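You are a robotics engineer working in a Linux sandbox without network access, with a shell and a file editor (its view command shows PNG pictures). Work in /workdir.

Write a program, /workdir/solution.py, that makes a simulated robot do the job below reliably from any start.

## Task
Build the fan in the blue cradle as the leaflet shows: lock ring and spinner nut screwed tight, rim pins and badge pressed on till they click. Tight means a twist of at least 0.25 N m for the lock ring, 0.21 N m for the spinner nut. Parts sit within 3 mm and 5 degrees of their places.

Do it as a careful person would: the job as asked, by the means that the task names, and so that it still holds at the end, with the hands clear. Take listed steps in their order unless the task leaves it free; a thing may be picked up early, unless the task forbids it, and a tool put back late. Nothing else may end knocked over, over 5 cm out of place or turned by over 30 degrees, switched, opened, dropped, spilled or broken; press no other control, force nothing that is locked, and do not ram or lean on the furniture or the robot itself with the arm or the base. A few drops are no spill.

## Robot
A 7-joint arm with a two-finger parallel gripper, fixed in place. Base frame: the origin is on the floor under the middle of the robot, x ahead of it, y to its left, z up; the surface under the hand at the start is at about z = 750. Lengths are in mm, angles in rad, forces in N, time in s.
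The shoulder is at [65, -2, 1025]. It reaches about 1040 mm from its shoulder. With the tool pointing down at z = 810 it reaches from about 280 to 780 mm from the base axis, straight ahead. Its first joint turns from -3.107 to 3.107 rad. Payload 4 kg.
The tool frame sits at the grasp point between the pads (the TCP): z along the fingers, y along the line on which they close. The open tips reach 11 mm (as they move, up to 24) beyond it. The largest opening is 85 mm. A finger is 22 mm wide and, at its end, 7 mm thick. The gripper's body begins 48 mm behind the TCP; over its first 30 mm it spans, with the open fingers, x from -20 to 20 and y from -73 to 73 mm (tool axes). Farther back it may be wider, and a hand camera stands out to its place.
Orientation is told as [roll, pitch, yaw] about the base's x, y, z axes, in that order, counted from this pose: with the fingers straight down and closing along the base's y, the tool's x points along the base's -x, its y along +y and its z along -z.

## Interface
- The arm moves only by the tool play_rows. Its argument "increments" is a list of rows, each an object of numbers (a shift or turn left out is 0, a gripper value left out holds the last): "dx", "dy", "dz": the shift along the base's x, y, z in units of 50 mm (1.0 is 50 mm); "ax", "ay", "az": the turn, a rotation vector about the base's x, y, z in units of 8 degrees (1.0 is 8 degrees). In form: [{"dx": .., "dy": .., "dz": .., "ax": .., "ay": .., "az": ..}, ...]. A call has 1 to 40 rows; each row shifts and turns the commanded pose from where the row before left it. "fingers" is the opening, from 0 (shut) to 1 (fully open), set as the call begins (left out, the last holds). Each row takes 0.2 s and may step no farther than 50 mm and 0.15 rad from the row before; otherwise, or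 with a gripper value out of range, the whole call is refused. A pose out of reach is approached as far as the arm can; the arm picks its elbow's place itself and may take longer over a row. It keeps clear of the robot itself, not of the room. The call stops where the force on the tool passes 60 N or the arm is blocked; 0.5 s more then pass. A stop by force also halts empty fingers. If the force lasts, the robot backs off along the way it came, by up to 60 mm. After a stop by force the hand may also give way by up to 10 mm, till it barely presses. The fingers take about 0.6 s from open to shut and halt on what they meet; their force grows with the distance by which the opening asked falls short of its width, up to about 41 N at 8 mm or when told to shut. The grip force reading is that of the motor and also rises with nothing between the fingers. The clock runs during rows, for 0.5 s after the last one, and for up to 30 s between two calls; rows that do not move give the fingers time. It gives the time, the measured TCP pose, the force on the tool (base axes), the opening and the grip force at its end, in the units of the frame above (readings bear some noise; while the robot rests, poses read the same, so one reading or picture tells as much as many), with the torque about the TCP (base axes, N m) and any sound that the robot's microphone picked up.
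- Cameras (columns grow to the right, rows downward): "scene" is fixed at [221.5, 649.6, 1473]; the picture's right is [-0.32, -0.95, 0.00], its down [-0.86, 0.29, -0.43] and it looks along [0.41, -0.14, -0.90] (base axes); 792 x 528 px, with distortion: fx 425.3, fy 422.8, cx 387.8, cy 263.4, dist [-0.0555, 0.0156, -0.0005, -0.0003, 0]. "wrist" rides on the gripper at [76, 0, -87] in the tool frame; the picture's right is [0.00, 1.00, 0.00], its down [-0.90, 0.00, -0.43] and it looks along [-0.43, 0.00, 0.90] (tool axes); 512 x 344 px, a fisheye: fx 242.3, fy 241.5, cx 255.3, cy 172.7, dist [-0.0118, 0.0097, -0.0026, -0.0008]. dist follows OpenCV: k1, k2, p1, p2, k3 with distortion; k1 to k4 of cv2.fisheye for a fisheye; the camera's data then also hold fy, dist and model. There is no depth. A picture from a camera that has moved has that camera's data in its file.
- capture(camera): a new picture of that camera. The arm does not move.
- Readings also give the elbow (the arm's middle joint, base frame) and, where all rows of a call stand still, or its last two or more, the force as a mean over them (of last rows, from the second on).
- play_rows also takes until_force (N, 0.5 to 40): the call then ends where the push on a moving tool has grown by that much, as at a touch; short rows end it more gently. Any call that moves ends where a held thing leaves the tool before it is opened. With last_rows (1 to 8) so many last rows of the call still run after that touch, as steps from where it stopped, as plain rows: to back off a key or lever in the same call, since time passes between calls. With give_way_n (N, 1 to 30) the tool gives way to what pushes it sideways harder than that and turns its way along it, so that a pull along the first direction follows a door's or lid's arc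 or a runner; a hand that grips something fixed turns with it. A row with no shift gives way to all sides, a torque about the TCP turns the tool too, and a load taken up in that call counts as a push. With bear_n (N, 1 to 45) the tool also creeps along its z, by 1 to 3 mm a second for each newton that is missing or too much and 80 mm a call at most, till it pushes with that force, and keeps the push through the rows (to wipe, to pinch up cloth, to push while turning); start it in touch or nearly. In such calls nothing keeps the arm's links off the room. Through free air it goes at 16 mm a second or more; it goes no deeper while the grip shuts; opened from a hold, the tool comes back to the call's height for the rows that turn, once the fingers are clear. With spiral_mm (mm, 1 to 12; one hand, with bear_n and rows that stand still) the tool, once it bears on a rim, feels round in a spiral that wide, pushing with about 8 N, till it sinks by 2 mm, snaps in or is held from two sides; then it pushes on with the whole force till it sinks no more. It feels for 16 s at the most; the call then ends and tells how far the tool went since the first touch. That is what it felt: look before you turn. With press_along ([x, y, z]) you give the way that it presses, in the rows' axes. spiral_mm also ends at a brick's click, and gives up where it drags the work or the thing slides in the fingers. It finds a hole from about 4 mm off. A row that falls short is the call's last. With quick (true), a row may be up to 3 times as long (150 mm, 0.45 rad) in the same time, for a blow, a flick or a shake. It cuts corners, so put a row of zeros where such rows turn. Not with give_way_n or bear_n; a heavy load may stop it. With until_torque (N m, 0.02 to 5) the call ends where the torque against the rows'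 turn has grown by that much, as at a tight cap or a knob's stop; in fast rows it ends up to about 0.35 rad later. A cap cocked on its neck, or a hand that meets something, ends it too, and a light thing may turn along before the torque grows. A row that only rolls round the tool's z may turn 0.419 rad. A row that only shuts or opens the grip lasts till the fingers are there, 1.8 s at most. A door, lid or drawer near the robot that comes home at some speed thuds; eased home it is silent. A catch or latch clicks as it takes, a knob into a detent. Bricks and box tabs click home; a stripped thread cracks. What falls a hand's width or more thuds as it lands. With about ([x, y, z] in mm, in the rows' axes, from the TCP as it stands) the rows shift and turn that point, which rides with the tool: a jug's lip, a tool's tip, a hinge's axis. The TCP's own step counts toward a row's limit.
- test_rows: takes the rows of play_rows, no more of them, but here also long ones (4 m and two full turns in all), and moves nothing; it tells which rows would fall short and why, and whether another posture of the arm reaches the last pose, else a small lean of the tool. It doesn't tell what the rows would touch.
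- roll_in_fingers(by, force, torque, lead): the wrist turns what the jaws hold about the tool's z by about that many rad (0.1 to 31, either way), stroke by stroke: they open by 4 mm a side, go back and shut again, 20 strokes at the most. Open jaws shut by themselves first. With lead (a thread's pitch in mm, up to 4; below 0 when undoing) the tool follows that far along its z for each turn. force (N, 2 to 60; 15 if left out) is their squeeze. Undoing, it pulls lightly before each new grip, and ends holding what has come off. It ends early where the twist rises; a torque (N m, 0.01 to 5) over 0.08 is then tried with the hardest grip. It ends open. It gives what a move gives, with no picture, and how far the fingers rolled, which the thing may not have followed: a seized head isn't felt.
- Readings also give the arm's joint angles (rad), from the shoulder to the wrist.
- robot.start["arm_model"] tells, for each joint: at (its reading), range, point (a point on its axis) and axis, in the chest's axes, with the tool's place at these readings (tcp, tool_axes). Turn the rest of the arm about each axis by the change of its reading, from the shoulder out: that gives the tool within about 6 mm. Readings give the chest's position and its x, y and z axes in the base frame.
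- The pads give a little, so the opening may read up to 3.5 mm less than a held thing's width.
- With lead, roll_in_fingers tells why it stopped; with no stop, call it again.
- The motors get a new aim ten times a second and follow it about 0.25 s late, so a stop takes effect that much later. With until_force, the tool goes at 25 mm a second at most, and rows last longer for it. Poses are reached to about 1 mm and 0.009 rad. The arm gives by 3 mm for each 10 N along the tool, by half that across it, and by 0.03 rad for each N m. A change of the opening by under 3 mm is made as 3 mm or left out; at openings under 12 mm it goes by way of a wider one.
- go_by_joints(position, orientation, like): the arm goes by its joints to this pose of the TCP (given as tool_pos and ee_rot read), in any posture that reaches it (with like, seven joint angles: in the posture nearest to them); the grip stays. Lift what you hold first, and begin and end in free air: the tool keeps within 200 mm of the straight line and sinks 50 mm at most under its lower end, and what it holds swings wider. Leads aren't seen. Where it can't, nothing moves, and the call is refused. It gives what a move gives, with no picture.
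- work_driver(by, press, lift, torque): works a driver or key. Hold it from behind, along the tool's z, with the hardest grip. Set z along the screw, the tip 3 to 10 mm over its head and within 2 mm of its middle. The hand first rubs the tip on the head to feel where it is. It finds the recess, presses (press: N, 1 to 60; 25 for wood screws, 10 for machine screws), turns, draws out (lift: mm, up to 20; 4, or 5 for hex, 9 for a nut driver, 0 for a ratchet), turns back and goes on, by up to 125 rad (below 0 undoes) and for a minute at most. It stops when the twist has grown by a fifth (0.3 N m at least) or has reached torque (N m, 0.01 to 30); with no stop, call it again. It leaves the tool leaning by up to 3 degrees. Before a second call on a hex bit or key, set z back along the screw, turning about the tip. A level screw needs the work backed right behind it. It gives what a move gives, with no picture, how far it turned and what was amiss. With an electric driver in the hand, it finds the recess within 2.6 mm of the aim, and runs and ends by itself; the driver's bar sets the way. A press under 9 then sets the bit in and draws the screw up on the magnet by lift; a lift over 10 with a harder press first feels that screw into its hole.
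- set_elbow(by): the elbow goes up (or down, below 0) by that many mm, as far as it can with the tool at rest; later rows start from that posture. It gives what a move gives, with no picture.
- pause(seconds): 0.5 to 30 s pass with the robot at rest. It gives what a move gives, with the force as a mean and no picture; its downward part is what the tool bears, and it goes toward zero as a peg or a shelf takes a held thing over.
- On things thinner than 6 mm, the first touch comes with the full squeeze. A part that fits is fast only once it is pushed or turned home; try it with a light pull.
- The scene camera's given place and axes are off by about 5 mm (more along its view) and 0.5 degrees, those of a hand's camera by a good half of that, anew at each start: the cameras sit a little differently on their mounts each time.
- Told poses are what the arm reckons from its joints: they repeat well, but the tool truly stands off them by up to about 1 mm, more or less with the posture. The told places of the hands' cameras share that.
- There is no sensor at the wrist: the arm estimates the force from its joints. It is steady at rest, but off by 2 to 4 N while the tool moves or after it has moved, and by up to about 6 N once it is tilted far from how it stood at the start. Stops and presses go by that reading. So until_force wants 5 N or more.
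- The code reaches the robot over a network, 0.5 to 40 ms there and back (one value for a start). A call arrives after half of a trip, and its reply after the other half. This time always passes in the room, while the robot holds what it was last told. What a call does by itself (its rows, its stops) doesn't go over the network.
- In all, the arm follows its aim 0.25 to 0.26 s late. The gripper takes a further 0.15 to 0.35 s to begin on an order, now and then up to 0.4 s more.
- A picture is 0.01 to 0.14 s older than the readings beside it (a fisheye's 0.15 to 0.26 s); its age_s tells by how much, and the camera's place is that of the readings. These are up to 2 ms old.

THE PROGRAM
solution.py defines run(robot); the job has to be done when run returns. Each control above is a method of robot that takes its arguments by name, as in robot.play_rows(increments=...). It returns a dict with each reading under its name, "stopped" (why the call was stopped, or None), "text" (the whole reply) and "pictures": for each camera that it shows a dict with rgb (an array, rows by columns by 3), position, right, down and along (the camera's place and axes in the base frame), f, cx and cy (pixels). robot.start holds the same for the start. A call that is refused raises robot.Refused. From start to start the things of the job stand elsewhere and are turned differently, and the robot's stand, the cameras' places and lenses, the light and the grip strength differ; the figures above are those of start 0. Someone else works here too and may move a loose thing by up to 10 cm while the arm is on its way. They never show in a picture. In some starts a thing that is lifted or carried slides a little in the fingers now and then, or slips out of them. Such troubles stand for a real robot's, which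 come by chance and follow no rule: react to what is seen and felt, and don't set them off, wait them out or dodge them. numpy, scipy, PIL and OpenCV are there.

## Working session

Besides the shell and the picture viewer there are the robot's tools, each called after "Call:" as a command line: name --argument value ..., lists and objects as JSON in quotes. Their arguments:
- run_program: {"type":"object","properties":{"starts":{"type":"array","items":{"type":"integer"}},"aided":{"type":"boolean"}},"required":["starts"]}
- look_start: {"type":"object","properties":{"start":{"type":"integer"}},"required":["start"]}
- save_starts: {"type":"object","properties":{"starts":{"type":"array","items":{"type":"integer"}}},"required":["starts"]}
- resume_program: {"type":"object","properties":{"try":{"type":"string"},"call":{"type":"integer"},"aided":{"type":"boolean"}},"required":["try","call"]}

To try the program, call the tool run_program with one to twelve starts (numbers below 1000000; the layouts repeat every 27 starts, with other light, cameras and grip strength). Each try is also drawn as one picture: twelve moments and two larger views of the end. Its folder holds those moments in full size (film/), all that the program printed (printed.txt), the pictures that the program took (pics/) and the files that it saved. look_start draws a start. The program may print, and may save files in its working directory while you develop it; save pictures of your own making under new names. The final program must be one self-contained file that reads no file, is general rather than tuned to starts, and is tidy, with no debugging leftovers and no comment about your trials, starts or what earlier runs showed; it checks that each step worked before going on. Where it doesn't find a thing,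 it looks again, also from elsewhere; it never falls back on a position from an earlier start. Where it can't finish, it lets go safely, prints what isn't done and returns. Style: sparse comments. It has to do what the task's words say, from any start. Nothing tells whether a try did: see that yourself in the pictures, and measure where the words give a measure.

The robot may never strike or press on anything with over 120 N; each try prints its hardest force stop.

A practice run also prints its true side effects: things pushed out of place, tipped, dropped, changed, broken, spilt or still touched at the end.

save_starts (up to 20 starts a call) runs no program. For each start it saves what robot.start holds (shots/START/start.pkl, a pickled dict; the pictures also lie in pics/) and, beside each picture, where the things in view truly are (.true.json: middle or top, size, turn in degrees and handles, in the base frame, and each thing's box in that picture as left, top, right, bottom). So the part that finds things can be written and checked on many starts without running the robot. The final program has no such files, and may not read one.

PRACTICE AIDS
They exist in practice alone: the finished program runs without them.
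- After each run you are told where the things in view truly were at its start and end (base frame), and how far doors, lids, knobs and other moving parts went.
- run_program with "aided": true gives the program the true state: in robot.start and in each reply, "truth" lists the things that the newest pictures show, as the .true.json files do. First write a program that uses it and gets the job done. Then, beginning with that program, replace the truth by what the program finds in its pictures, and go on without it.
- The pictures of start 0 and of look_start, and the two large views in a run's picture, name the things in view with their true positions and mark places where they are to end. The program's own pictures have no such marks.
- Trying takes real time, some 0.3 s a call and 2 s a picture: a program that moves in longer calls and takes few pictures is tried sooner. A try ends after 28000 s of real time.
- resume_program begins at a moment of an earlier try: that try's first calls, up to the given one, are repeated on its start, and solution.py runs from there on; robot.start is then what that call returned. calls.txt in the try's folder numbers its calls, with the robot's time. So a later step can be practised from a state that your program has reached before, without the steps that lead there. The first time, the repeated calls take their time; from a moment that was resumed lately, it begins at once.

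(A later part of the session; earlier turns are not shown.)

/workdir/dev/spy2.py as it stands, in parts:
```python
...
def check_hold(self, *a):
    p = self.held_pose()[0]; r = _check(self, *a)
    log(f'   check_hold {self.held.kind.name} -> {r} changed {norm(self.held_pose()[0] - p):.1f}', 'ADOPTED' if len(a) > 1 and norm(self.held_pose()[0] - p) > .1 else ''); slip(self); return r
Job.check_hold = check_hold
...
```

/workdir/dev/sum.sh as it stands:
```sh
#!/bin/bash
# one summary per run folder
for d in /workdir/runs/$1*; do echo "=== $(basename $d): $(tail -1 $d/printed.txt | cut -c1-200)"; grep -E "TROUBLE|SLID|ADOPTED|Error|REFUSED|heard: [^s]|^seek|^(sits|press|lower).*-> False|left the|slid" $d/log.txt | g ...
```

```bash
cd /workdir; dev/sum.sh 038
```

```text
=== 038_start27: The fan is built.
seek(motor@[118.5 3 0]y39t0) -> None [0.5s]
 check_hold lock ring -> True changed 0.6 ADOPTED
>> STEP slide_onshaftcollar t 770.5
 check_hold shaft collar -> True changed 3.2 ADOPTED
 HOLD shaft collar  [-1.8 0.4 3] tilt 0 vs 0 SLID
lower([0.1 -0 90] 46.00) -> False [0.1s]
put_on(shaft collar [0 0.52 1.05 1.57 2.09 2.62 3.14 3.67 4.19 4.71 5.24 5.76] 0.00) TROUBLE the shaft collar did not go on
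seek(shaft collar@[-180 155.2 0]y-1t0) -> None [0.1s]
>> STEP slide_onshaftcollar t 871.6
 check_hold shaft collar -> True changed 3.6 ADOPTED
 HOLD shaft collar  [-2.4 0.7 3.6] tilt 0 vs 0 SLID
lower([0.1 -0 90] 46.00) -> False [0.2s]
put_on(shaft collar [0 0.52 1.05 1.57 2.09 2.62 3.14 3.67 4.19 4.71 5.24 5.76] 0.00) TROUBLE the shaft collar did not go on
seek(shaft collar@[-182.3 153.8 0]y0t0) -> None [0.1s]
=== 038_start28: Stopped: no pin is at hand. Not done: rim pin 6, badge.
 #203 play1 {'fingers': 0.26} t328.7 p[348.7, 217.6, 792.3] f[-0.33, -1.41, -0.08] w22.3 g0.0 heard: thud
seek(rim pin@[-170 -17 16.]y45t0) -> None [0.8s]
rack_pin(rim pin@[138.6 16.2 6.5]y42t90) TROUBLE the pin did not stay in the rack
 check_hold motor -> True changed 5.2 ADOPTED
 HOLD motor  [-2.5 -0.8 3] tilt 0 vs 2 SLID
lower([0 0 10.] 27) -> False [0.1s]
fit_motor() TROUBLE the motor did not go into the cradle
seek(motor@[-71.4 -119.4 0]y-263t0) -> None [0.4s]
 check_hold motor -> True changed 0.6 ADOPTED
 check_hold lock ring -> True changed 0.2 ADOPTED
>> STEP slide_onshaftcollar t 824.5
 check_hold shaft collar -> True changed 2.0 ADOPTED
== checkpoint slide_onshaftcollar call 448 t=861.3
>> STEP slide_onimpeller t 861.3
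=== 038_start29: The fan is built.
rack_pin(rim pin@[-97.3 -78.3 6.5]y59t90) TROUBLE the rim pin was not gripped
seek(rim pin@[97.2 -165.6 6.6]y-240t90) -> None [0.4s]
 check_hold motor -> True changed 4.0 ADOPTED
lower([0 0 10.] 27) -> False [0.1s]
fit_motor() TROUBLE the motor did not go into the cradle
seek(motor@[111.8 -1.2 0]y57t0) -> None [0.5s]
 check_hold motor -> True changed 0.2 ADOPTED
 check_hold lock ring -> True changed 0.1 ADOPTED
>> STEP slide_onshaftcollar t 906.4
 check_hold shaft collar -> True changed 0.5 ADOPTED
== checkpoint slide_onshaftcollar call 481 t=943.7
>> STEP slide_onimpeller t 943.7
 check_hold impeller -> True changed 0.7 ADOPTED
== checkpoint slide_onimpeller call 518 t=1001.1
=== 038_start30: The fan is built.
 check_hold lock ring -> True changed 1.0 ADOPTED
>> STEP slide_onshaftcollar t 702.9
 check_hold shaft collar -> True changed 0.6 ADOPTED
== checkpoint slide_onshaftcollar call 367 t=753.5
>> STEP slide_onimpeller t 753.5
 check_hold impeller -> True changed 1.5 ADOPTED
== checkpoint slide_onimpeller call 406 t=810.4
 check_hold spinner nut -> True changed 0.3 ADOPTED
 check_hold badge -> True changed 0.5 ADOPTED
=== 038_start32: Stopped: a pose was not reached. Not done: motor, racking the last pins, clearing the cradle's surroundings, rear guard, lock ring, shaft collar, impeller, spinner nut, front guard, rim pin 1, rim pin
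 #126 play31 t223.7 p[352.3, 267.4, 840.7] f[-1.2, 0.0, -1.2] w0.0 g32.1 stopped in row 23: the held thing left the tool; the commanded pose is now the measured one
rack_pin(rim pin@[-100.3 135.6 6.5]y-80t90) TROUBLE stopped on the way (stopped in row 23: the held thing left the tool; the commanded pose is now the measured one)
seek(rim pin@[-94.8 -41.2 65.2]y60t27) -> None [0.7s]
rack_pin(rim pin@[16.7 142.4 6.5]y-262t90) TROUBLE a pose was not reached
rack_pin(rim pin@[-44 167 6.5]y-36t90) TROUBLE a pose was not reached
rack_pin(rim pin@[155.4 50.5 6.5]y-210t90) TROUBLE a pose was not reached
rack_pin(rim pin@[-89.4 -32.4 6.5]y-258t90) TROUBLE something is in the way at the rim pin
rack_pin(rim pin@[16.7 142.4 6.5]y-262t90) TROUBLE a pose was not reached
rack_pin(rim pin@[-44 167 6.5]y-36t90) TROUBLE a pose was not reached
rack_pin(rim pin@[155.4 50.5 6.5]y-210t90) TROUBLE a pose was not reached
rack_pin(rim pin@[-89.2 -32.4 6.5]y-259t90) TROUBLE something is in the way at the rim pin
rack_pin(rim pin@[16.7 142.4 6.5]y-262t90) TROUBLE a pose was not reached
rack_pin(rim pin@[-44 167 6.5]y-36t90) TROUBLE a pose was not reached
rack_pin(rim pin@[155.4 50.5 6.5]y-210t90) TROUBLE a pose was not reached
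=== 038_start33: The fan is built.
seek(rim pin@[-113.3 77.1 6.5]y-157t90) -> None [0.8s]
 check_hold motor -> True changed 0.3 ADOPTED
 check_hold lock ring -> True changed 0.5 ADOPTED
>> STEP slide_onshaftcollar t 683.4
 check_hold shaft collar -> True changed 0.9 ADOPTED
== checkpoint slide_onshaftcollar call 362 t=731.1
>> STEP slide_onimpeller t 731.1
 check_hold impeller -> True changed 0.7 ADOPTED
== checkpoint slide_onimpeller call 402 t=793.4
 check_hold spinner nut -> True changed 2.1 ADOPTED
 check_hold badge -> True changed 0.5 ADOPTED
=== 038_start34: The fan is built.
seek(rim pin@[-21.9 115.6 6.5]y-78t90) -> None [0.5s]
 check_hold motor -> True changed 0.4 ADOPTED
 check_hold lock ring -> True changed 0.6 ADOPTED
>> STEP slide_onshaftcollar t 736.3
 check_hold shaft collar -> True changed 3.1 ADOPTED
 HOLD shaft collar  [-2.9 -1 2.4] tilt 0 vs 0 SLID
lower([-0.1 -0.1 90] 46.00) -> False [0.1s]
put_on(shaft collar [0 0.52 1.05 1.57 2.09 2.62 3.14 3.67 4.19 4.71 5.24 5.76] 0.00) TROUBLE the shaft collar did not go on
seek(shaft collar@[69.8 -194.7 0]y0t0) -> None [0.1s]
>> STEP slide_onshaftcollar t 868.0
 check_hold shaft collar -> True changed 3.0 ADOPTED
 HOLD shaft collar  [-2.1 -1 1.8] tilt 0 vs 0 SLID
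== checkpoint slide_onshaftcollar call 464 t=906.2
>> STEP slide_onimpeller t 906.2
=== 038_start36: The fan is built.
 check_hold motor -> True changed 0.8 ADOPTED
 check_hold lock ring -> True changed 0.6 ADOPTED
>> STEP slide_onshaftcollar t 718.4
 check_hold shaft collar -> True changed 3.3 ADOPTED
 HOLD shaft collar  [-2.9 0.1 1.9] tilt 0 vs 0 SLID
== checkpoint slide_onshaftcollar call 373 t=780.9
>> STEP slide_onimpeller t 780.9
 check_hold impeller -> True changed 1.0 ADOPTED
== checkpoint slide_onimpeller call 411 t=839.1
 check_hold spinner nut -> True changed 0.3 ADOPTED
press([4.42 -0 25.45] [-94.5 59.8 113.9] 28.00 1.60) -> False [0.0s]
press([4.42 -0 25.45] [-93.6 58.9 113.9] 28.00 -0.70) -> False [0.0s]
press([4.42 -0 25.45] [-93.6 60.6 113.9] 28.00 -1.20) -> False [0.0s]
press([4.42 -0 25.45] [-95.3 60.6 113.9] 28.00 -0.10) -> False [0.0s]
```

```bash
cd /workdir && sed -i 's/|left the|slid"/|left the| slid "/' dev/sum.sh; sed -i "s/norm(self.held_pose()\[0\] - p) > .1 else/norm(self.held_pose()[0] - p) > 1.9 else/" dev/spy2.py; grep -n "" runs/038_start28/log.txt | sed -n '/#19[4-9] /,/#206 /p' | sed -E 's/ +/ /g' | cut -c1-230; echo; awk '/#12[0-9] |#13[0-9] |#14[0-9] |#15[0-5] /' runs/038_start32/log.txt | sed -E 's/ +/ /g; s/ m\[[^]]*\]//' | cut -c1-330
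```

```text
215: #196 play20 t321.0 p[348.1, 218.1, 817.4] f[-1.8, -2.2, -0.3] m[0.23, -0.35, -0.15] w12.8 g44.6 
216: #197 set_ {'by': 80} t322.0 p[348.5, 217.7, 817.3] f[0.6, -2.5, 0.4] m[0.24, -0.11, -0.25] w12.8 g44.3 out of reach, approached as far as the arm can: row 1
217: fit rack at [-170.1 0. 0.1] d[-0.1 0. 0.11] r[0. 0. 0.] q0.40 -> s24
218: #200 play1 t323.7 p[348.4, 217.9, 804.1] f[-0.1, -0.5, -0.7] m[0.08, -0.14, 0.06] w12.8 g44.6 
219: #201 play11 {'until_force': 5} t326.4 p[348.7, 217.5, 792.3] f[0.4, -1.6, 0.3] m[0.31, -0.07, -0.05] w12.8 g44.7 
220:lower([-170. -17. 19.5] 7.50 2.50 5) -> True [0.0s]
221: #202 play1 {'fingers': 0.16} t327.6 p[348.7, 217.6, 792.3] f[0.2, -1.51, 0.18] m[0.29, -0.08, -0.05] w14.4 g0.1 
222: #203 play1 {'fingers': 0.26} t328.7 p[348.7, 217.6, 792.3] f[-0.33, -1.41, -0.08] m[0.33, -0.18, -0.17] w22.3 g0.0 heard: thud
223: #204 play3 t329.8 p[348.8, 217.6, 832.1] f[-0.7, -1.2, -2.3] m[0.46, -0.11, -0.1] w22.3 g0.0 
224: fit rim pin at [-170. -17. 16.] d[0. 0. 0.] r[0. 0. 0.] q0.00 -> s25
225: #207 play1 {'fingers': 1.0} t332.4 p[348.7, 217.6, 831.7] f[-0.63, -1.11, -2.28] m[0.45, -0.1, -0.11] w84.8 g0.1 
226: #208 play17 t336.3 p[305.0, 226.1, 958.5] f[0.4, 0.4, 1.3] m[-0.1, -0.13, 0.14] w84.8 g0.0 
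227: #211 play15 t341.0 p[328.8, 198.2, 959.2] f[0.0, -0.4, -0.3] m[0.01, -0.16, 0.13] w84.8 g0.0 
228:search(rim pin 1 rim pin@[-170. -17. 16.]y45t0) -> (rim pin@[-170.6 -53.1 11. ]y-98t180) [0.8s]
229:seek(rim pin@[-170. -17. 16.]y45t0) -> None [0.8s]
230:rack_pin(rim pin@[138.6 16.2 6.5]y42t90) TROUBLE the pin did not stay in the rack
231:recover() -> None [0.0s]
232:plan(rim pin@[-218.1 117.8 6.5]y-29t90 (grip(side -29 lean 60 cost 0.0))) -> None [0.0s]
233:plan_move(rim pin@[-218.1 117.8 6.5]y-29t90 ()) -> (grip(side 151 lean 0 cost 0.0) ([-176. 426.2 6.5])) [0.5s]
234: #215 play1 {'fingers': 0.26} t345.8 p[328.7, 198.2, 959.2] f[-0.39, -0.55, 0.28] m[0.04, -0.16, 0.1] w21.6 g0.0 
235: #216 play19 t350.1 p[202.4, 293.2, 815.1] f[-1.5, -0.9, 0.9] m[0.16, -0.45, 0.15] w21.6 g0.0 
236: #217 set_ {'by': 80} t350.9 p[202.5, 292.9, 815.5] f[-0.9, -1.0, 1.2] m[0.2, -0.36, 0.16] w21.6 g0.1 out of reach, approached as far as the arm can: row 1
237: seen rim pin@[-217.3 117.2 6.5]y-32t90 q1.00 moved [1.11 0.44]
238:plan_move(rim pin@[-217.3 117.2 6.5]y-32t90 ()) -> (grip(side 148 lean 0 cost 0.0) ([-176.2 426. 6.5])) [0.4s]
239: #220 play1 t353.2 p[204.2, 292.2, 797.5] f[-0.7, -1.2, 0.9] m[0.11, -0.24, 0.16] w21.6 g0.0 
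240: #221 play8 {'until_force': 7} t355.3 p[204.8, 293.6, 776.2] f[-0.7, -1.3, 0.8] m[0.26, -0.38, 0.08] w21.6 g0.1 
241: #222 play1 {'fingers': 0.0} t356.4 p[204.8, 293.6, 776.2] f[-0.64, -1.21, 0.82] m[0.24, -0.37, 0.08] w12.8 g44.7 
242: #223 play3 t357.5 p[205.0, 293.7, 816.3] f[-0.5, 0.7, -1.2] m[-0.15, -0.23, 0.04] w12.8 g44.9 
243: #224 play11 t360.4 p[13.8, 538.4, 796.4] f[0.1, 0.2, 1.0] m[-0.08, -0.13, 0.13] w12.8 g44.5 
244: #225 set_ {'by': 80} t362.0 p[14.2, 538.1, 796.4] f[-0.3, -0.8, 0.9] m[0.13, -0.22, 0.17] w12.8 g45.1 out of reach, approached as far as the arm can: row 1
245: #226 play18 {'until_force': 5} t366.0 p[14.9, 537.9, 776.1] f[-0.4, -1.0, 2.0] m[-0.04, -0.27, 0.11] w12.8 g44.8 stopped in row 17: the force on the tool changed by as much as was asked; the commanded pose now lies on the row
246: #227 play1 {'fingers': 0.16} t367.2 p[14.9, 537.9, 776.1] f[-0.27, -0.61, 1.49] m[-0.02, -0.27, 0.09] w14.4 g0.0 
247: #228 play1 {'fingers': 0.26} t368.3 p[14.9, 537.9, 776.1] f[-0.24, -0.57, 1.41] m[-0.04, -0.25, 0.11] w22.3 g0.1 
248: #229 play3 t369.4 p[14.9, 538.4, 816.7] f[0.5, -0.8, 0.2] m[0.01, -0.15, 0.17] w22.3 g0.1 
249:put_down([-176.2 426. 6.5]) -> None [0.0s]
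250:plan(rim pin@[-175.9 425.7 6.5]y-2t90 (grip(side -2 lean 60 cost 0.0))) -> (grip(side -2 lean 60 cost 0.0) ([-170. -17. 19.5])) [0.1s]
251: #230 play33 t377.6 p[-4.5, 538.5, 812.9] f[0.5, 1.8, 2.9] m[-0.25, 0.36, 0.01] w22.3 g0.1 
252: #231 set_ {'by': 80} t378.4 p[-4.6, 538.5, 812.9] f[0.5, 1.7, 3.0] m[-0.26, 0.35, -0.01] w22.3 g0.0 out of reach, approached as far as the arm can: row 1
253: seen rim pin@[-176.2 426.7 6.5]y-3t90 q0.91 moved [-0.86 0.56]
254:plan(rim pin@[-176.2 426.7 6.5]y-3t90 (grip(side -3 lean 60 cost 0.0))) -> (grip(side -3 lean 60 cost 0.0) ([-170. -17. 19.5])) [0.1s]
255: #234 play1 t380.3 p[-5.7, 538.9, 795.2] f[0.8, 1.2, 1.5] m[-0.21, -0.01, 0.07] w22.3 g0.0 
256: #235 play8 {'until_force': 7} t382.4 p[-4.9, 538.9, 773.0] f[1.1, 3.1, 3.0] m[-0.5, 0.34, -0.08] w22.3 g0.1 
257: #236 play1 {'fingers': 0.0} t383.7 p[-4.7, 538.8, 772.1] f[0.73, 3.11, 3.19] m[-0.46, 0.36, -0.02] w12.8 g45.0 
258: #237 play3 t384.8 p[-4.8, 538.7, 812.7] f[1.6, 3.1, 2.0] m[-0.4, 0.33, -0.3] w12.8 g44.8 
259: fit rim pin at [-176.4 426.4 47.3] d[ 0.19 -0.33 0.08] r[ 0.56 0.45 -0.41] q0.78 -> s28
260: check_hold rim pin -> True changed 0.4 
261: HOLD rim pin truth-believed (tool) [ 0. -0.2 0.6] tilt 90 vs 91 
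262: #240 play29 t392.2 p[347.7, 217.9, 816.6] f[0.8, -1.1, -0.1] m[0.26, -0.09, 0.08] w12.8 g44.8 
263: #241 set_ {'by': 80} t394.4 p[348.3, 217.9, 817.3] f[-0.4, -1.9, -0.7] m[0.36, -0.15, -0.06] w12.8 g45.3 
264: fit rack at [-169.9 -0.2 0.1] d[ 0.1 -0.21 0.13] r[0. 0. 0.] q0.39 -> s29
265: #244 play1 t396.2 p[347.5, 218.2, 803.8] f[-0.2, -1.4, -1.2] m[0.19, -0.14, 0.11] w12.8 g44.6 
266: #245 play11 {'until_force': 5} t399.2 p[348.4, 217.7, 792.6] f[0.5, -2.3, 1.3] m[0.27, -0.14, 0.01] w12.8 g44.8 stopped in row 11: the force on the tool changed by as much as was asked; the commanded pose now lies on the row'
267:lower([-170. -17. 19.5] 7.50 2.50 5) -> True [0.0s]
268: #246 play1 {'fingers': 0.16} t400.4 p[348.4, 217.7, 792.6] f[0.36, -2.25, 0.94] m[0.27, -0.15, -0.01] w14.4 g0.0 
269: #247 play1 {'fingers': 0.26} t401.5 p[348.4, 217.7, 792.6] f[0.34, -2.27, 0.86] m[0.27, -0.17, 0.01] w22.3 g0.1 
270: #248 play3 t402.6 p[347.5, 217.8, 832.9] f[0.8, -1.9, -0.3] m[0.13, 0.0, -0.09] w22.3 g0.0 
271: fit rim pin at [-169.6 -17. 15.9] d[ 0.35 -0.03 -0.08] r[0. 0. 0.] q0.94 -> s30
272:rack_pin(rim pin@[-218.1 117.8 6.5]y-29t90) -> None [1.5s]
273:plan(rim pin@[-170.6 -53.1 11. ]y-98t180 ()) -> None [0.0s]
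274:plan_move(rim pin@[-170.6 -53.1 11. ]y-98t180 ()) -> None [0.1s]
275:rack_pin(rim pin@[-170.6 -53.1 11. ]y-98t180) TROUBLE the rim pin cannot be reached
276:recover() -> None [0.0s]
277:plan(rim pin@[-170.6 -53.1 11. ]y-98t180 ()) -> None [0.0s]
278:plan_move(rim pin@[-170.6 -53.1 11. ]y-98t180 ()) -> None [0.1s]
279:rack_pin(rim pin@[-170.6 -53.1 11. ]y-98t180) TROUBLE the rim pin cannot be reached
280:recover() -> None [0.0s]
281:== checkpoint rack_pins call 252 t=405.8
282:>> STEP fit_motor t 405.8
283:plan(motor@[ -71.9 -119. 0. ]y-263t0 (([ 0. 0. 10.]) ([ 0. 0. 10.]))) -> (grip(side -15 lean 0 cost 0.0) ([ 0. 0. 10.])) [0.0s]
284: #253 play1 {'fingers': 0.59} t407.2 p[347.5, 217.9, 832.5] f[0.84, -1.91, -0.34] m[0.13, 0.0, -0.08] w50.4 g0.0 
285: #254 play11 t409.9 p[479.5, 225.9, 877.8] f[0.0, 0.0, 0.8] m[-0.08, -0.06, 0.19] w50.4 g0.0 
286: seen motor@[ -71.9 -118.9 0. ]y-263t0 q0.77 moved [-0.11 0.05]
287:plan(motor@[ -71.9 -118.9 0. ]y-263t0 (([ 0. 0. 10.]) ([ 0. 0. 10.]))) -> (grip(side -15 lean 0 cost 0.0) ([ 0. 0. 10.])) [0.0s]
288: #257 play1 t411.7 p[478.9, 226.6, 861.0] f[0.7, -0.9, 1.9] m[0.05, -0.06, -0.04] w50.4 g0.1 
289: #258 play8 {'until_force': 7} t413.8 p[478.7, 225.8, 838.4] f[-0.3, -1.0, 0.0] m[0.08, -0.15, 0.14] w50.4 g0.0 
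290: #259 play1 {'fingers': 0.0} t414.9 p[478.7, 225.7, 838.4] f[-0.33, -1.0, 0.14] m[-0.07, -0.2, 0.11] w27.2 g45.0 
291: #260 play3 t416.1 p[478.4, 226.4, 878.9] f[-0.8, -0.9, -5.5] m[0.13, -0.2, 0.03] w27.2 g45.1 
292: #261 play6 t418.5 p[445.8, 360.7, 891.9] f[0.2, -0.7, -4.1] m[0.07, -0.13, 0.18] w27.2 g44.8 
293: #262 set_ {'by': 80} t419.6 p[446.2, 360.4, 892.8] f[0.7, -0.1, -5.0] m[-0.01, -0.07, 0.11] w27.2 g45.0 out of reach, approached as far as the arm can: row 1
294: fit motor at [ 2.9 -4.1 57. ] d[ 4.05 1.97 -2.63] r[-0.8 1.61 0.06] q0.45 -> s32
295: check_hold motor -> True changed 5.2 ADOPTED
296: HOLD motor truth-believed (tool) [-2.5 -0.8 3. ] tilt 0 vs 2 SLID
297: #265 play1 t421.4 p[443.8, 361.2, 875.0] f[0.1, -0.4, -5.0] m[-0.07, -0.11, 0.08] w27.2 g45.0 
298: #266 play27 {'until_force': 8} t423.5 p[445.3, 360.1, 869.8] f[1.8, -1.8, -4.1] m[0.26, -0.27, 0.12] w27.2 g44.2 stopped in row 8: the force on the tool changed by as much as was asked; the commanded pose now lies on the row'
299: #267 play1 t424.2 p[443.9, 361.4, 876.0] f[-0.5, -1.5, -4.1] m[0.19, -0.3, 0.11] w27.2 g45.2 
300: #268 play1 t424.9 p[443.7, 361.2, 875.1] f[-1.0, -0.9, -4.8] m[0.09, -0.38, 0.1] w27.2 g44.5 
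301: #269 play27 {'until_force': 8} t427.0 p[444.4, 360.7, 871.3] f[1.4, -2.0, -2.4] m[0.01, -0.24, 0.16] w27.2 g44.6 stopped in row 8: the force on the tool changed by as much as was asked; the commanded pose now lies on the row'
302: #270 play1 t427.7 p[443.6, 362.0, 875.0] f[-0.7, -1.8, -4.4] m[0.34, -0.27, 0.1] w27.2 g44.6 
303: #271 play1 t428.4 p[443.1, 363.0, 874.9] f[-0.1, -2.5, -4.6] m[0.42, -0.17, 0.11] w27.2 g45.0 
304: #272 play27 {'until_force': 8} t430.3 p[444.0, 361.9, 872.2] f[0.6, -2.1, -1.6] m[-0.04, -0.3, 0.18] w27.2 g45.8 stopped in row 7: the force on the tool changed by as much as was asked; the commanded pose now lies on the row'
305: #273 play1 t431.0 p[442.9, 363.4, 875.3] f[-0.8, -1.4, -3.4] m[0.13, -0.25, 0.03] w27.2 g44.8 
306: #274 play1 t431.7 p[441.8, 362.1, 874.9] f[0.2, -1.2, -3.4] m[0.18, -0.12, 0.13] w27.2 g44.8 
307: #275 play27 {'until_force': 8} t433.3 p[442.3, 362.0, 873.6] f[0.4, 0.0, -0.9] m[0.07, 0.0, 0.12] w27.2 g44.5 stopped in row 6: the force on the tool changed by as much as was asked; the commanded pose now lies on the row's l
308: #276 play1 t434.0 p[442.2, 361.9, 875.2] f[-0.5, -0.5, -2.5] m[0.1, -0.15, 0.05] w27.2 g44.8 
309: #277 play1 t434.9 p[443.7, 360.2, 875.1] f[-0.8, 0.2, -3.7] m[-0.06, -0.22, 0.06] w27.2 g44.4 
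310: #278 play27 {'until_force': 8} t440.8 p[444.6, 360.0, 848.9] f[2.0, -0.2, -2.6] m[0.17, -0.11, 0.24] w27.2 g45.0 stopped in row 27: the force on the tool changed by as much as was asked; the commanded pose now lies on the row
311: #279 play4 t442.3 p[443.4, 359.5, 875.6] f[-0.3, 0.1, -5.3] m[0.05, -0.2, 0.16] w27.2 g44.6 
312: #280 play1 t443.7 p[444.2, 360.8, 874.9] f[-1.7, -0.3, -4.5] m[0.26, -0.38, 0.07] w27.2 g44.8 
313: #281 play27 {'until_force': 8} t445.7 p[444.6, 360.7, 871.0] f[0.2, -0.3, -3.8] m[-0.11, -0.12, 0.19] w27.2 g44.5 stopped in row 7: the force on the tool changed by as much as was asked; the commanded pose now lies on the row
314: #282 play1 t446.4 p[444.5, 361.6, 875.9] f[-1.1, 0.0, -2.9] m[0.05, -0.36, 0.13] w27.2 g44.3 
315: #283 play1 t447.1 p[445.0, 362.3, 875.5] f[-1.4, -0.3, -3.3] m[0.12, -0.45, 0.17] w27.2 g44.9 
316: #284 play27 {'until_force': 8} t449.0 p[446.0, 362.9, 873.0] f[-0.4, -1.0, -2.4] m[0.15, -0.32, 0.1] w27.2 g44.9 stopped in row 7: the force on the tool changed by as much as was asked; the commanded pose now lies on the row'
317: #285 play1 t449.7 p[445.5, 362.8, 875.7] f[-0.7, -0.2, -5.2] m[0.1, -0.34, 0.12] w27.2 g44.8 
318: #286 play1 t450.4 p[443.2, 362.8, 874.5] f[-0.9, 0.9, -5.4] m[-0.02, -0.41, 0.18] w27.2 g44.4 
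319: #287 play27 {'until_force': 8} t452.2 p[444.1, 362.1, 871.9] f[1.8, -1.2, -2.6] m[-0.12, -0.36, 0.24] w27.2 g45.2 stopped in row 6: the force on the tool changed by as much as was asked; the commanded pose now lies on the row
320: #288 play1 t452.9 p[442.4, 363.7, 876.3] f[0.0, -0.6, -3.8] m[0.08, -0.21, 0.05] w27.2 g44.1 
321: #289 play1 t453.6 p[442.1, 364.0, 876.0] f[0.0, -1.4, -4.5] m[0.21, -0.22, 0.05] w27.2 g45.1 
322: #290 play27 {'until_force': 8} t455.6 p[442.0, 363.1, 873.6] f[0.5, -0.7, -2.3] m[0.2, -0.15, 0.08] w27.2 g44.6 stopped in row 7: the force on the tool changed by as much as was asked; the commanded pose now lies on the row's
323: #291 play1 t456.4 p[441.6, 363.1, 875.4] f[0.4, -0.1, -5.0] m[0.08, -0.11, 0.09] w27.2 g44.8 
324: #292 play1 t457.1 p[441.2, 360.9, 875.3] f[0.0, -0.9, -4.2] m[0.15, -0.16, -0.04] w27.2 g45.1 
325: #293 play27 {'until_force': 8} t458.9 p[441.6, 361.2, 873.8] f[0.1, -1.9, -1.7] m[0.29, -0.26, -0.02] w27.2 g44.8 stopped in row 6: the force on the tool changed by as much as was asked; the commanded pose now lies on the row
326: #294 play1 t459.6 p[441.4, 361.1, 875.3] f[-0.4, -1.3, -4.5] m[0.24, -0.24, -0.04] w27.2 g45.1 
327: #295 play1 t460.4 p[442.7, 359.2, 875.5] f[-0.2, -0.5, -4.9] m[0.13, -0.21, 0.0] w27.2 g44.9 
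328: #296 play27 {'until_force': 8} t462.3 p[443.3, 359.9, 872.1] f[0.6, -1.2, -1.7] m[0.31, -0.34, 0.1] w27.2 g44.8 stopped in row 7: the force on the tool changed by as much as was asked; the commanded pose now lies on the row's
329: #297 play1 t463.0 p[441.4, 359.2, 875.6] f[0.0, -0.1, -4.7] m[0.03, -0.23, -0.07] w27.2 g44.7 
330: #298 play1 t463.7 p[442.4, 358.2, 875.5] f[0.1, -0.7, -4.5] m[0.16, -0.21, -0.01] w27.2 g44.3 
331: #299 play27 {'until_force': 8} t465.4 p[442.9, 358.5, 874.3] f[-0.4, -2.6, -2.6] m[0.29, -0.27, -0.04] w26.8 g44.3 stopped in row 6: the force on the tool changed by as much as was asked; the commanded pose now lies on the ro
332: #300 play1 t466.1 p[442.3, 357.8, 876.1] f[-0.4, -2.3, -5.1] m[0.36, -0.21, -0.13] w26.8 g44.7 
333: #301 play1 t466.8 p[444.8, 359.1, 875.4] f[-1.5, -1.2, -3.6] m[0.13, -0.4, -0.08] w26.8 g44.9 
334: #302 play27 {'until_force': 8} t472.7 p[446.0, 359.2, 849.2] f[1.0, -0.4, -1.1] m[0.2, -0.26, 0.32] w26.8 g44.3 stopped in row 27: the force on the tool changed by as much as was asked; the commanded pose now lies on the row'
335: #303 play4 t474.0 p[444.7, 359.0, 875.7] f[-0.2, -1.7, -4.4] m[0.12, -0.18, 0.06] w27.2 g44.8 
336:lower([ 0. 0. 10.] 27) -> False [0.1s]
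337:fit_motor() TROUBLE the motor did not go into the cradle
338: #305 play5 {'until_force': 12} t476.6 p[445.3, 359.4, 895.7] f[0.7, -1.0, -4.5] m[0.24, -0.05, 0.2] w27.2 g44.9 
339: #306 play6 t478.4 p[478.3, 226.9, 855.8] f[-0.3, -0.9, -3.5] m[0.14, -0.11, 0.28] w27.2 g45.0 
340: #307 play18 {'until_force': 5} t482.1 p[478.0, 227.1, 839.0] f[0.2, -1.2, -3.2] m[0.1, -0.27, 0.15] w27.2 g45.1 stopped in row 16: the force on the tool changed by as much as was asked; the commanded pose now lies on the row'
341: #308 play1 {'fingers': 0.34} t483.6 p[477.8, 227.1, 839.1] f[-0.04, -0.68, -0.86] m[0.05, -0.21, 0.06] w28.4 g0.2 
342: #309 play1 {'fingers': 0.59} t484.7 p[477.8, 227.1, 839.1] f[0.0, -0.01, -0.54] m[0.03, -0.21, 0.05] w50.4 g0.1 
343: #310 play3 t485.8 p[477.6, 226.9, 878.7] f[0.3, -1.3, 0.6] m[0.08, -0.09, 0.06] w50.4 g0.1 
344:put_down([ -71.9 -118.9 0. ]) -> None [0.0s]
345:lay_down() -> None [0.0s]
346: #311 play1 {'fingers': 1.0} t487.1 p[477.6, 226.9, 878.8] f[0.57, -1.38, 0.86] m[0.09, -0.07, 0.07] w85.1 g0.1 
347: #312 play7 t489.0 p[447.4, 228.9, 959.7] f[1.2, 0.0, 0.1] m[-0.03, -0.1, 0.04] w85.1 g0.1 
348: #315 play15 t493.6 p[464.7, 197.0, 958.8] f[0.2, 0.0, 0.2] m[-0.01, -0.07, 0.13] w85.1 g0.0 
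349: #316 set_ {'by': 80} t495.1 p[464.5, 197.2, 959.0] f[0.5, 0.9, 0.7] m[-0.15, -0.08, 0.03] w85.1 g0.2 out of reach, approached as far as the arm can: row 1
< truncated lines 136-649 >
...85. 19.5])) [0.1s]
864: #727 play1 t1399.3 p[192.2, 424.5, 794.8] f[1.0, -0.4, 2.6] m[0.04, 0.15, 0.38] w22.0 g0.2 
865: #728 play8 {'until_force': 7} t1401.4 p[192.4, 424.3, 773.0] f[0.9, 1.2, 2.5] m[-0.1, 0.27, 0.1] w22.0 g0.1 
866: #729 play1 {'fingers': 0.0} t1402.5 p[192.4, 424.3, 773.0] f[0.78, 1.15, 2.41] m[-0.09, 0.24, 0.1] w12.4 g44.7 
867: #730 play3 t1403.6 p[192.8, 424.0, 813.4] f[1.3, 0.5, 1.3] m[-0.09, 0.17, 0.02] w12.4 g45.2 
868: fit rim pin at [-128.4 199.5 46.9] d[-0.12 0.23 -0.08] r[-0.38 -0.04 0.13] q0.79 -> s74
869: check_hold rim pin -> True changed 0.3 
870: HOLD rim pin truth-believed (tool) [-0.6 0.1 0.7] tilt 90 vs 90 
871: #733 play24 t1410.0 p[398.6, 172.4, 817.8] f[-0.3, -2.4, -0.4] m[0.33, -0.09, 0.13] w12.4 g44.6 
872: fit rack at [-169.9 -0.1 0.2] d[ 0.06 -0.09 0.23] r[0. 0. 0.] q0.72 -> s75
873: #736 play1 t1411.8 p[399.4, 172.5, 804.7] f[-1.4, -2.9, -1.1] m[0.5, -0.24, -0.08] w12.4 g44.2 
874: #737 play11 {'until_force': 5} t1414.5 p[399.3, 172.1, 792.5] f[-0.5, -2.7, -0.8] m[0.36, -0.3, -0.06] w12.4 g44.8 
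875:lower([-169.9 -85.1 19.7] 7.50 2.50 5) -> True [0.0s]
876: #738 play1 {'fingers': 0.16} t1415.7 p[399.3, 172.1, 792.6] f[-0.6, -2.61, -0.76] m[0.38, -0.31, -0.08] w14.4 g0.1 
877: #739 play1 {'fingers': 0.26} t1416.6 p[399.3, 172.1, 792.6] f[-0.64, -2.58, -0.73] m[0.38, -0.31, -0.08] w22.3 g0.2 
878: #740 play3 t1417.7 p[399.6, 172.1, 832.6] f[1.1, -2.3, -1.6] m[0.41, 0.23, 0.03] w22.3 g0.1 
879: fit rim pin at [-170.6 -85.3 15.9] d[-0.63 -0.26 -0.08] r[0. 0. 0.] q0.90 -> s76
880:rack_pin(rim pin@[-184.3 145. 11. ]y-213t180) -> None [2.6s]
881:plan(rim pin@[-170.6 -53.1 11. ]y-98t180 ()) -> None [0.0s]
882:plan_move(rim pin@[-170.6 -53.1 11. ]y-98t180 ()) -> None [0.1s]
883:rack_pin(rim pin@[-170.6 -53.1 11. ]y-98t180) TROUBLE the rim pin cannot be reached
884:recover() -> None [0.0s]
885:plan(rim pin@[-170.6 -53.1 11. ]y-98t180 ()) -> None [0.0s]
886:plan_move(rim pin@[-170.6 -53.1 11. ]y-98t180 ()) -> None [0.1s]
887:rack_pin(rim pin@[-170.6 -53.1 11. ]y-98t180) TROUBLE the rim pin cannot be reached
888:recover() -> None [0.0s]
889:plan(rim pin@[-170.6 -85.3 15.9]y45t0) -> (grip(side -15 lean 0 cost 0.0) ([ 98.8 -56.6 114.1])) [0.9s]
890: #745 play7 t1424.0 p[390.0, 180.1, 831.9] f[-1.0, -2.3, -0.3] m[0.41, -0.24, 0.13] w22.3 g0.0 
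891: fit rim pin at [-170.3 -85.7 15.8] d[ 0.35 -0.42 -0.08] r[0. 0. 0.] q1.00 -> s77
892:plan(rim pin@[-170.3 -85.7 15.8]y45t0) -> (grip(side -15 lean 0 cost 0.0) ([ 98.8 -56.6 114.1])) [0.9s]
893: #748 play1 t1426.6 p[390.0, 178.4, 813.6] f[0.5, -1.4, 1.0] m[0.26, -0.21, 0.19] w22.3 g0.1 
894: #749 play8 {'until_force': 7} t1428.7 p[390.6, 178.4, 792.3] f[-0.5, -2.8, 1.6] m[0.37, -0.35, 0.15] w22.3 g0.0 
895: #750 play1 {'fingers': 0.0} t1429.8 p[390.6, 178.4, 792.4] f[-0.46, -2.98, 1.39] m[0.38, -0.3, 0.16] w12.8 g45.2 
896: #751 play3 t1430.9 p[390.0, 178.6, 832.6] f[1.1, -1.4, -1.5] m[0.24, 0.0, 0.1] w12.8 g44.2 
897: #752 play11 t1433.7 p[560.4, 392.9, 921.4] f[-0.8, -1.0, 0.8] m[0.09, -0.29, 0.16] w12.8 g44.9 
898: fit front guard at [ -0.8 -1.1 110.1] d[-0.62 -1.13 0.05] r[0. 0. 0.] q1.00 -> s78
899: HOLD rim pin truth-believed (tool) [-0.2 0.5 -0.3] tilt 0 vs 0 
900: #755 play2 t1435.6 p[560.6, 390.9, 903.0] f[0.3, -1.2, 0.8] m[0.36, -0.19, 0.22] w12.8 g44.8 
901: #756 play17 t1439.5 p[561.6, 390.7, 898.7] f[0.8, -1.4, 3.5] m[0.36, -0.09, 0.15] w12.8 g44.7 
902: #757 play1 t1440.2 p[561.7, 390.9, 898.3] f[1.4, -1.4, 4.9] m[0.43, -0.13, 0.12] w12.8 g44.2 
903: #758 play1 t1440.9 p[562.4, 391.4, 897.5] f[1.7, -0.7, 6.0] m[0.36, -0.17, 0.17] w12.8 g44.8 
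904: #759 play1 t1441.6 p[563.0, 391.9, 896.4] f[3.0, 0.2, 6.3] m[0.28, -0.1, 0.16] w12.8 g44.9 
905: #760 play1 t1442.3 p[563.4, 392.0, 896.0] f[1.6, 0.7, 7.6] m[0.25, -0.2, 0.22] w12.8 g45.1 
906: #761 play1 t1443.0 p[564.2, 392.7, 894.5] f[1.8, 1.7, 7.7] m[0.18, -0.28, 0.24] w12.8 g44.9 
907: #762 play1 t1443.7 p[566.2, 393.1, 893.0] f[1.4, 0.6, 8.6] m[0.27, -0.26, 0.19] w12.8 g44.7 
908: #763 play1 t1444.5 p[566.8, 393.3, 892.5] f[-0.9, -1.3, 9.3] m[0.31, -0.46, 0.12] w12.8 g45.0 
909: #764 play1 t1445.2 p[567.0, 393.2, 890.6] f[-0.9, -0.7, 9.6] m[0.18, -0.33, 0.12] w12.8 g44.9 
910: #765 play1 t1445.9 p[567.8, 393.9, 890.0] f[-4.1, -1.6, 12.2] m[0.07, -0.36, 0.19] w12.8 g45.0 
911: #766 play1 t1446.6 p[567.9, 393.9, 889.9] f[-4.1, -2.4, 13.5] m[0.04, -0.36, 0.19] w12.8 g44.7 
912: #767 play1 t1447.3 p[568.0, 393.6, 889.6] f[-4.5, -2.9, 15.7] m[0.03, -0.32, 0.19] w12.8 g44.6 
913: #768 play1 t1448.0 p[568.1, 393.6, 889.3] f[-5.1, -3.1, 17.2] m[0.0, -0.31, 0.19] w12.8 g45.0 
914: #769 play1 t1448.7 p[568.0, 393.9, 889.0] f[-5.3, -3.4, 18.6] m[0.0, -0.28, 0.2] w12.8 g44.9 
915: #770 play1 t1449.4 p[568.2, 394.0, 888.7] f[-5.5, -3.6, 19.8] m[-0.03, -0.28, 0.21] w12.8 g44.6 
916: #771 play1 t1450.1 p[569.1, 393.8, 887.9] f[-3.4, -2.3, 21.6] m[0.01, -0.33, 0.18] w12.8 g44.4 
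917: #772 play1 t1450.8 p[569.2, 393.7, 887.9] f[-3.5, -2.5, 22.4] m[-0.01, -0.32, 0.2] w12.8 g44.9 
918: #773 play1 t1451.5 p[569.3, 393.7, 887.7] f[-3.6, -2.6, 23.4] m[-0.03, -0.32, 0.19] w12.8 g44.6 
919: #774 play1 t1452.2 p[569.8, 393.8, 887.2] f[-2.9, -3.0, 23.5] m[0.05, -0.31, 0.19] w12.8 g44.5 
920: #775 play1 t1452.9 p[569.9, 393.8, 887.0] f[-2.5, -3.4, 23.9] m[0.04, -0.34, 0.2] w12.8 g45.0 
921: #776 play1 t1453.6 p[569.4, 393.7, 882.5] f[-1.5, -4.1, 20.8] m[0.19, 0.02, 0.18] w12.8 g44.7 heard: snap
922:press([-5.2 0. 26.55] [ 98.2 -57.7 114.2] 28.00 0.80) -> True [0.1s]
923: PRESS idle 1 0.8,-0.3,8.0:0,-2,4 1.0,-0.0,7.6:1,-2,5 1.8,0.3,6.8:1,-1,6 2.6,0.7,5.6:3,-1,6 2.8,0.5,5.3:2,0,8 3.8,1.2,3.8:2,1,8 5.2,1.1,2.4:2,0,9 5.4,1.1,2.0:-1,-1,9 5.5,0.9,0.1:-1,-0,10 5.9,1.4,-0.4:-4,-1,12 6.1,1.4,-0.5:-5,-
924: #777 play5 t1455.1 p[561.3, 390.3, 889.0] f[0.2, -2.5, -0.5] m[0.32, -0.16, 0.1] w12.8 g45.3 
925: #778 play1 {'fingers': 0.16} t1456.3 p[561.2, 390.5, 889.0] f[-0.39, -2.03, -0.38] m[0.31, -0.18, 0.07] w14.0 g0.1 
926: #779 play1 {'fingers': 0.26} t1457.4 p[561.3, 390.4, 889.0] f[-0.65, -1.84, -0.41] m[0.32, -0.19, 0.08] w22.0 g0.1 
927: #780 play3 t1458.5 p[561.3, 390.7, 929.6] f[-0.8, -1.2, -0.9] m[0.2, -0.21, 0.17] w22.0 g0.0 
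928:fit_pin() -> None [5.1s]
929:== checkpoint fit_pin5 call 780 t=1458.5
930:>> STEP fit_pin6 t 1458.5
931:plan(rim pin@[-170.6 -53.1 11. ]y-98t180 ()) -> None [0.0s]
932:plan_move(rim pin@[-170.6 -53.1 11. ]y-98t180 ()) -> None [0.1s]
933:rack_pin(rim pin@[-170.6 -53.1 11. ]y-98t180) TROUBLE the rim pin cannot be reached
934:recover() -> None [0.0s]
935:plan(rim pin@[-170.6 -53.1 11. ]y-98t180 ()) -> None [0.0s]
936:plan_move(rim pin@[-170.6 -53.1 11. ]y-98t180 ()) -> None [0.1s]
937:rack_pin(rim pin@[-170.6 -53.1 11. ]y-98t180) TROUBLE the rim pin cannot be reached
938:recover() -> None [0.0s]
939:plan(rim pin@[-170.6 -53.1 11. ]y-98t180 ()) -> None [0.0s]
940:plan_move(rim pin@[-170.6 -53.1 11. ]y-98t180 ()) -> None [0.1s]
941:rack_pin(rim pin@[-170.6 -53.1 11. ]y-98t180) TROUBLE the rim pin cannot be reached
942:recover() -> None [0.0s]
943:fit_pin() TROUBLE no pin is at hand
944:recover() -> None [0.0s]
945:>> STEP fit_pin6 t 1462.8
946:plan(rim pin@[-170.6 -53.1 11. ]y-98t180 ()) -> None [0.0s]
947:plan_move(rim pin@[-170.6 -53.1 11. ]y-98t180 ()) -> None [0.1s]
948:rack_pin(rim pin@[-170.6 -53.1 11. ]y-98t180) TROUBLE the rim pin cannot be reached
949:recover() -> None [0.0s]
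950:plan(rim pin@[-170.6 -53.1 11. ]y-98t180 ()) -> None [0.0s]
951:plan_move(rim pin@[-170.6 -53.1 11. ]y-98t180 ()) -> None [0.1s]
952:rack_pin(rim pin@[-170.6 -53.1 11. ]y-98t180) TROUBLE the rim pin cannot be reached
953:recover() -> None [0.0s]
954:plan(rim pin@[-170.6 -53.1 11. ]y-98t180 ()) -> None [0.0s]
955:plan_move(rim pin@[-170.6 -53.1 11. ]y-98t180 ()) -> None [0.1s]
956:rack_pin(rim pin@[-170.6 -53.1 11. ]y-98t180) TROUBLE the rim pin cannot be reached
957:recover() -> None [0.0s]
958:fit_pin() TROUBLE no pin is at hand
959:recover() -> None [0.0s]
960:>> STEP fit_pin6 t 1467.2
961:plan(rim pin@[-170.6 -53.1 11. ]y-98t180 ()) -> None [0.0s]
962:plan_move(rim pin@[-170.6 -53.1 11. ]y-98t180 ()) -> None [0.1s]
963:rack_pin(rim pin@[-170.6 -53.1 11. ]y-98t180) TROUBLE the rim pin cannot be reached
964:recover() -> None [0.0s]
965:plan(rim pin@[-170.6 -53.1 11. ]y-98t180 ()) -> None [0.0s]
966:plan_move(rim pin@[-170.6 -53.1 11. ]y-98t180 ()) -> None [0.1s]
967:rack_pin(rim pin@[-170.6 -53.1 11. ]y-98t180) TROUBLE the rim pin cannot be reached
968:recover() -> None [0.0s]
969:plan(rim pin@[-170.6 -53.1 11. ]y-98t180 ()) -> None [0.0s]
970:plan_move(rim pin@[-170.6 -53.1 11. ]y-98t180 ()) -> None [0.1s]
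971:rack_pin(rim pin@[-170.6 -53.1 11. ]y-98t180) TROUBLE the rim pin cannot be reached
972:recover() -> None [0.0s]
973:fit_pin() TROUBLE no pin is at hand
974:recover() -> None [0.0s]
975:>> STEP fit_pin6 t 1471.5
976:plan(rim pin@[-170.6 -53.1 11. ]y-98t180 ()) -> None [0.0s]
977:plan_move(rim pin@[-170.6 -53.1 11. ]y-98t180 ()) -> None [0.1s]
978:rack_pin(rim pin@[-170.6 -53.1 11. ]y-98t180) TROUBLE the rim pin cannot be reached
979:recover() -> None [0.0s]
980:plan(rim pin@[-170.6 -53.1 11. ]y-98t180 ()) -> None [0.0s]
981:plan_move(rim pin@[-170.6 -53.1 11. ]y-98t180 ()) -> None [0.1s]
982:rack_pin(rim pin@[-170.6 -53.1 11. ]y-98t180) TROUBLE the rim pin cannot be reached
983:recover() -> None [0.0s]
984:plan(rim pin@[-170.6 -53.1 11. ]y-98t180 ()) -> None [0.0s]
985:plan_move(rim pin@[-170.6 -53.1 11. ]y-98t180 ()) -> None [0.1s]
986:rack_pin(rim pin@[-170.6 -53.1 11. ]y-98t180) TROUBLE the rim pin cannot be reached
987:recover() -> None [0.0s]
988:fit_pin() TROUBLE no pin is at hand
989:recover() -> None [0.0s]
990:>> STEP fit_pin6 t 1475.9
991:plan(rim pin@[-170.6 -53.1 11. ]y-98t180 ()) -> None [0.0s]
992:plan_move(rim pin@[-170.6 -53.1 11. ]y-98t180 ()) -> None [0.1s]
993:rack_pin(rim pin@[-170.6 -53.1 11. ]y-98t180) TROUBLE the rim pin cannot be reached
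994:recover() -> None [0.0s]
995:plan(rim pin@[-170.6 -53.1 11. ]y-98t180 ()) -> None [0.0s]
996:plan_move(rim pin@[-170.6 -53.1 11. ]y-98t180 ()) -> None [0.1s]
997:rack_pin(rim pin@[-170.6 -53.1 11. ]y-98t180) TROUBLE the rim pin cannot be reached
998:recover() -> None [0.0s]
999:plan(rim pin@[-170.6 -53.1 11. ]y-98t180 ()) -> None [0.0s]
1000:plan_move(rim pin@[-170.6 -53.1 11. ]y-98t180 ()) -> None [0.1s]
1001:rack_pin(rim pin@[-170.6 -53.1 11. ]y-98t180) TROUBLE the rim pin cannot be reached
1002:recover() -> None [0.0s]
1003:fit_pin() TROUBLE no pin is at hand
1004:recover() -> None [0.0s]
1005: #801 play4 {'until_force': 10} t1482.3 p[560.6, 390.6, 969.5] f[-0.9, -1.6, -0.4] m[0.32, -0.33, -0.01] w22.0 g0.1 
1006: END fan motor [-0.3 0.5 73. ] -45.0 0
1007: END dished rear guard [-0.3 0.5 92. ] -46.0 0
1008: END shaft collar [-1. 1.2 95. ] 40.0 0
1009: END small impeller [ -8. -0.2 111. ] -90.0 0
1010: END small front guard [ -0.3 0.5 142. ] -166.0 0
1011: END lock ring [-0.3 0.5 81. ] -111.0 0
1012: END spinner nut [ -0.3 0.5 133. ] -86.0 0
1013: END centre badge [160. 417.1 5. ] 121.0 0
1014: END rim pin [ 98.7 55.7 114. ] -3.0 0
1015: END rim pin [-465. 264. -743.] 94.0 90
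1016: END rim pin [ 98.1 -58.1 114. ] 157.0 2
1017: END rim pin [-99.9 -55.4 114. ] -45.0 0
1018: END rim pin [ 0.4 114.3 114. ] 147.0 0
1019: END rim pin [-98.6 59.1 114. ] -29.0 0

 #120 play1 t213.2 p[316.4, 531.5, 795.6] f[0.2, -0.7, -0.8] w22.4 g0.1 
 #121 play8 {'until_force': 7} t215.4 p[315.4, 531.1, 773.1] f[-0.2, -0.9, -0.6] w22.4 g0.0 
 #122 play1 {'fingers': 0.0} t216.5 p[315.4, 531.1, 773.2] f[-0.18, -0.91, -0.53] w12.8 g42.6 
 #123 play3 t217.6 p[315.0, 531.8, 813.2] f[0.1, -1.8, -1.1] w12.8 g42.5 
 #126 play31 t223.7 p[352.3, 267.4, 840.7] f[-1.2, 0.0, -1.2] w0.0 g32.1 stopped in row 23: the held thing left the tool; the commanded pose is now the measured one
 #128 play1 {'fingers': 0.16} t225.9 p[352.5, 267.7, 840.8] f[-1.16, -0.17, -0.92] w14.0 g0.0 
 #129 play1 {'fingers': 0.26} t227.0 p[352.4, 267.7, 840.7] f[-1.14, -0.15, -0.87] w22.0 g0.0 
 #130 play1 t227.7 p[352.4, 267.7, 840.7] f[-1.13, -0.15, -0.86] w22.0 g0.0 
 #131 play5 {'until_force': 12} t229.3 p[352.3, 267.7, 860.8] f[0.0, -0.3, -1.6] w22.0 g0.0 
 #132 play1 {'fingers': 1.0} t230.8 p[352.4, 267.7, 860.8] f[-0.01, -0.3, -1.61] w85.2 g0.1 
 #133 play18 t235.1 p[305.4, 259.1, 958.9] f[-1.8, 1.4, 0.6] w85.2 g0.2 
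 #136 play14 t239.5 p[329.8, 232.8, 959.0] f[-0.3, 1.0, 0.4] w85.2 g0.2 
 #137 set_ {'by': 80} t241.1 p[329.9, 232.7, 958.9] f[0.2, 1.6, 0.3] w85.2 g0.1 out of reach, approached as far as the arm can: row 1
 #140 play1 {'fingers': 0.26} t244.4 p[329.8, 232.8, 959.0] f[0.22, 1.57, 0.3] w22.4 g0.1 
 #141 play12 t246.9 p[326.8, 358.0, 960.0] f[-1.3, 0.8, -0.9] w22.4 g0.0 out of reach, approached as far as the arm can: row 5 (row 5: joint 1 at its end (1 is at the shoulder); short by 21.0 mm and 0.052 rad)
 #142 set_ {'by': 80} t247.8 p[326.8, 358.0, 960.1] f[-1.3, 0.8, -0.9] w22.4 g0.0 out of reach, approached as far as the arm can: row 1
 #143 play8 t248.5 p[326.8, 357.9, 960.0] f[-1.3, 0.8, -0.9] w22.4 g0.1 out of reach, approached as far as the arm can: row 1 (row 1: joint 1 at its end (1 is at the shoulder); short by 28.0 mm and 0.07 rad)
 #144 set_ {'by': 80} t249.3 p[326.8, 358.0, 960.0] f[-1.3, 0.7, -0.9] w22.4 g0.0 out of reach, approached as far as the arm can: row 1
 #145 play8 t250.1 p[326.8, 358.0, 960.0] f[-1.3, 0.7, -0.8] w22.4 g0.0 out of reach, approached as far as the arm can: row 1 (row 1: joint 1 at its end (1 is at the shoulder); short by 28.0 mm and 0.07 rad)
 #146 set_ {'by': 80} t250.9 p[326.8, 358.0, 960.0] f[-1.3, 0.7, -0.9] w22.4 g0.0 out of reach, approached as far as the arm can: row 1
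 #148 play14 t253.0 p[326.7, 358.3, 960.2] f[-1.6, 0.7, -1.4] w22.4 g0.1 out of reach, approached as far as the arm can: row 1 (row 1: joint 1 at its end (1 is at the shoulder); short by 13.0 mm and 0.087 rad)
 #149 set_ {'by': 80} t253.9 p[326.8, 358.3, 960.4] f[-1.2, 0.6, -0.9] w22.4 g0.0 out of reach, approached as far as the arm can: row 1
 #150 play14 t254.7 p[327.4, 359.0, 961.5] f[-1.0, 1.5, -0.8] w22.4 g0.1 out of reach, approached as far as the arm can: row 1 (row 1: joint 1 at its end (1 is at the shoulder); short by 14.0 mm and 0.105 rad)
 #151 set_ {'by': 80} t255.5 p[327.3, 358.9, 961.3] f[-0.9, 1.4, -0.9] w22.4 g0.1 out of reach, approached as far as the arm can: row 1
 #152 play14 t256.2 p[327.5, 360.0, 961.3] f[-0.5, 1.3, -1.0] w22.4 g0.1 out of reach, approached as far as the arm can: row 1 (row 1: joint 1 at its end (1 is at the shoulder); short by 13.0 mm and 0.087 rad)
 #153 set_ {'by': 80} t257.1 p[327.4, 360.0, 961.2] f[-0.5, 1.3, -0.9] w22.4 g0.0 out of reach, approached as far as the arm can: row 1
 #155 play14 t259.3 p[329.3, 360.7, 962.4] f[-0.9, 0.1, 0.4] w22.4 g0.1 out of reach, approached as far as the arm can: row 1 (row 1: joint 1 at its end (1 is at the shoulder); short by 17.0 mm and 0.105 rad)
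```

```bash
cd /workdir/runs/038_start28 && sed -n '205,214p' log.txt | sed -E 's/ +/ /g; s/ m\[[^]]*\]//' | cut -c1-170; python - <<'E'
import cv2,glob,numpy as np
fs=[glob.glob(f's{n}_*')[0] for n in (23,24,29,25)]; print(fs)
ims=[cv2.imread(f)[250:688,300:724] for f in fs]
cv2.imwrite('/tmp/a.png',np.hstack(ims))
E
```

```text
 #187 set_ {'by': 80} t309.2 p[473.5, 490.7, 813.1] f[0.6, 2.0, 1.4] w22.3 g0.1 
 seen rim pin@[122.5 50.5 6.5]y-17t90 q0.91 moved [-0.83 0.14]
plan(rim pin@[122.5 50.5 6.5]y-17t90 (grip(side -17 lean 60 cost 0.0))) -> (grip(side -17 lean 60 cost 0.0) ([-170. -17. 19.5])) [0.1s]
 #190 play1 t311.1 p[473.4, 490.6, 795.2] f[1.9, 1.2, 2.6] w22.3 g0.0 
 #191 play8 {'until_force': 7} t313.2 p[473.3, 490.8, 772.2] f[-0.5, 3.3, 1.5] w22.3 g0.1 
 #192 play1 {'fingers': 0.0} t314.3 p[473.3, 490.8, 772.2] f[-0.45, 3.31, 1.67] w12.8 g44.5 
 #193 play3 t315.4 p[473.4, 490.2, 811.9] f[0.1, 1.4, 1.7] w12.8 g44.5 
 fit rim pin at [122.5 50. 46.4] d[0.12 0.14 0.02] r[-0.23 0.39 0.1 ] q0.90 -> s23
 check_hold rim pin -> True changed 0.2 
 HOLD rim pin truth-believed (tool) [-0.3 -0.3 0.3] tilt 90 vs 91 
['s23_fit_rim_pin.jpg', 's24_fit_rack.jpg', 's29_fit_rack.jpg', 's25_fit_rim_pin.jpg']
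```

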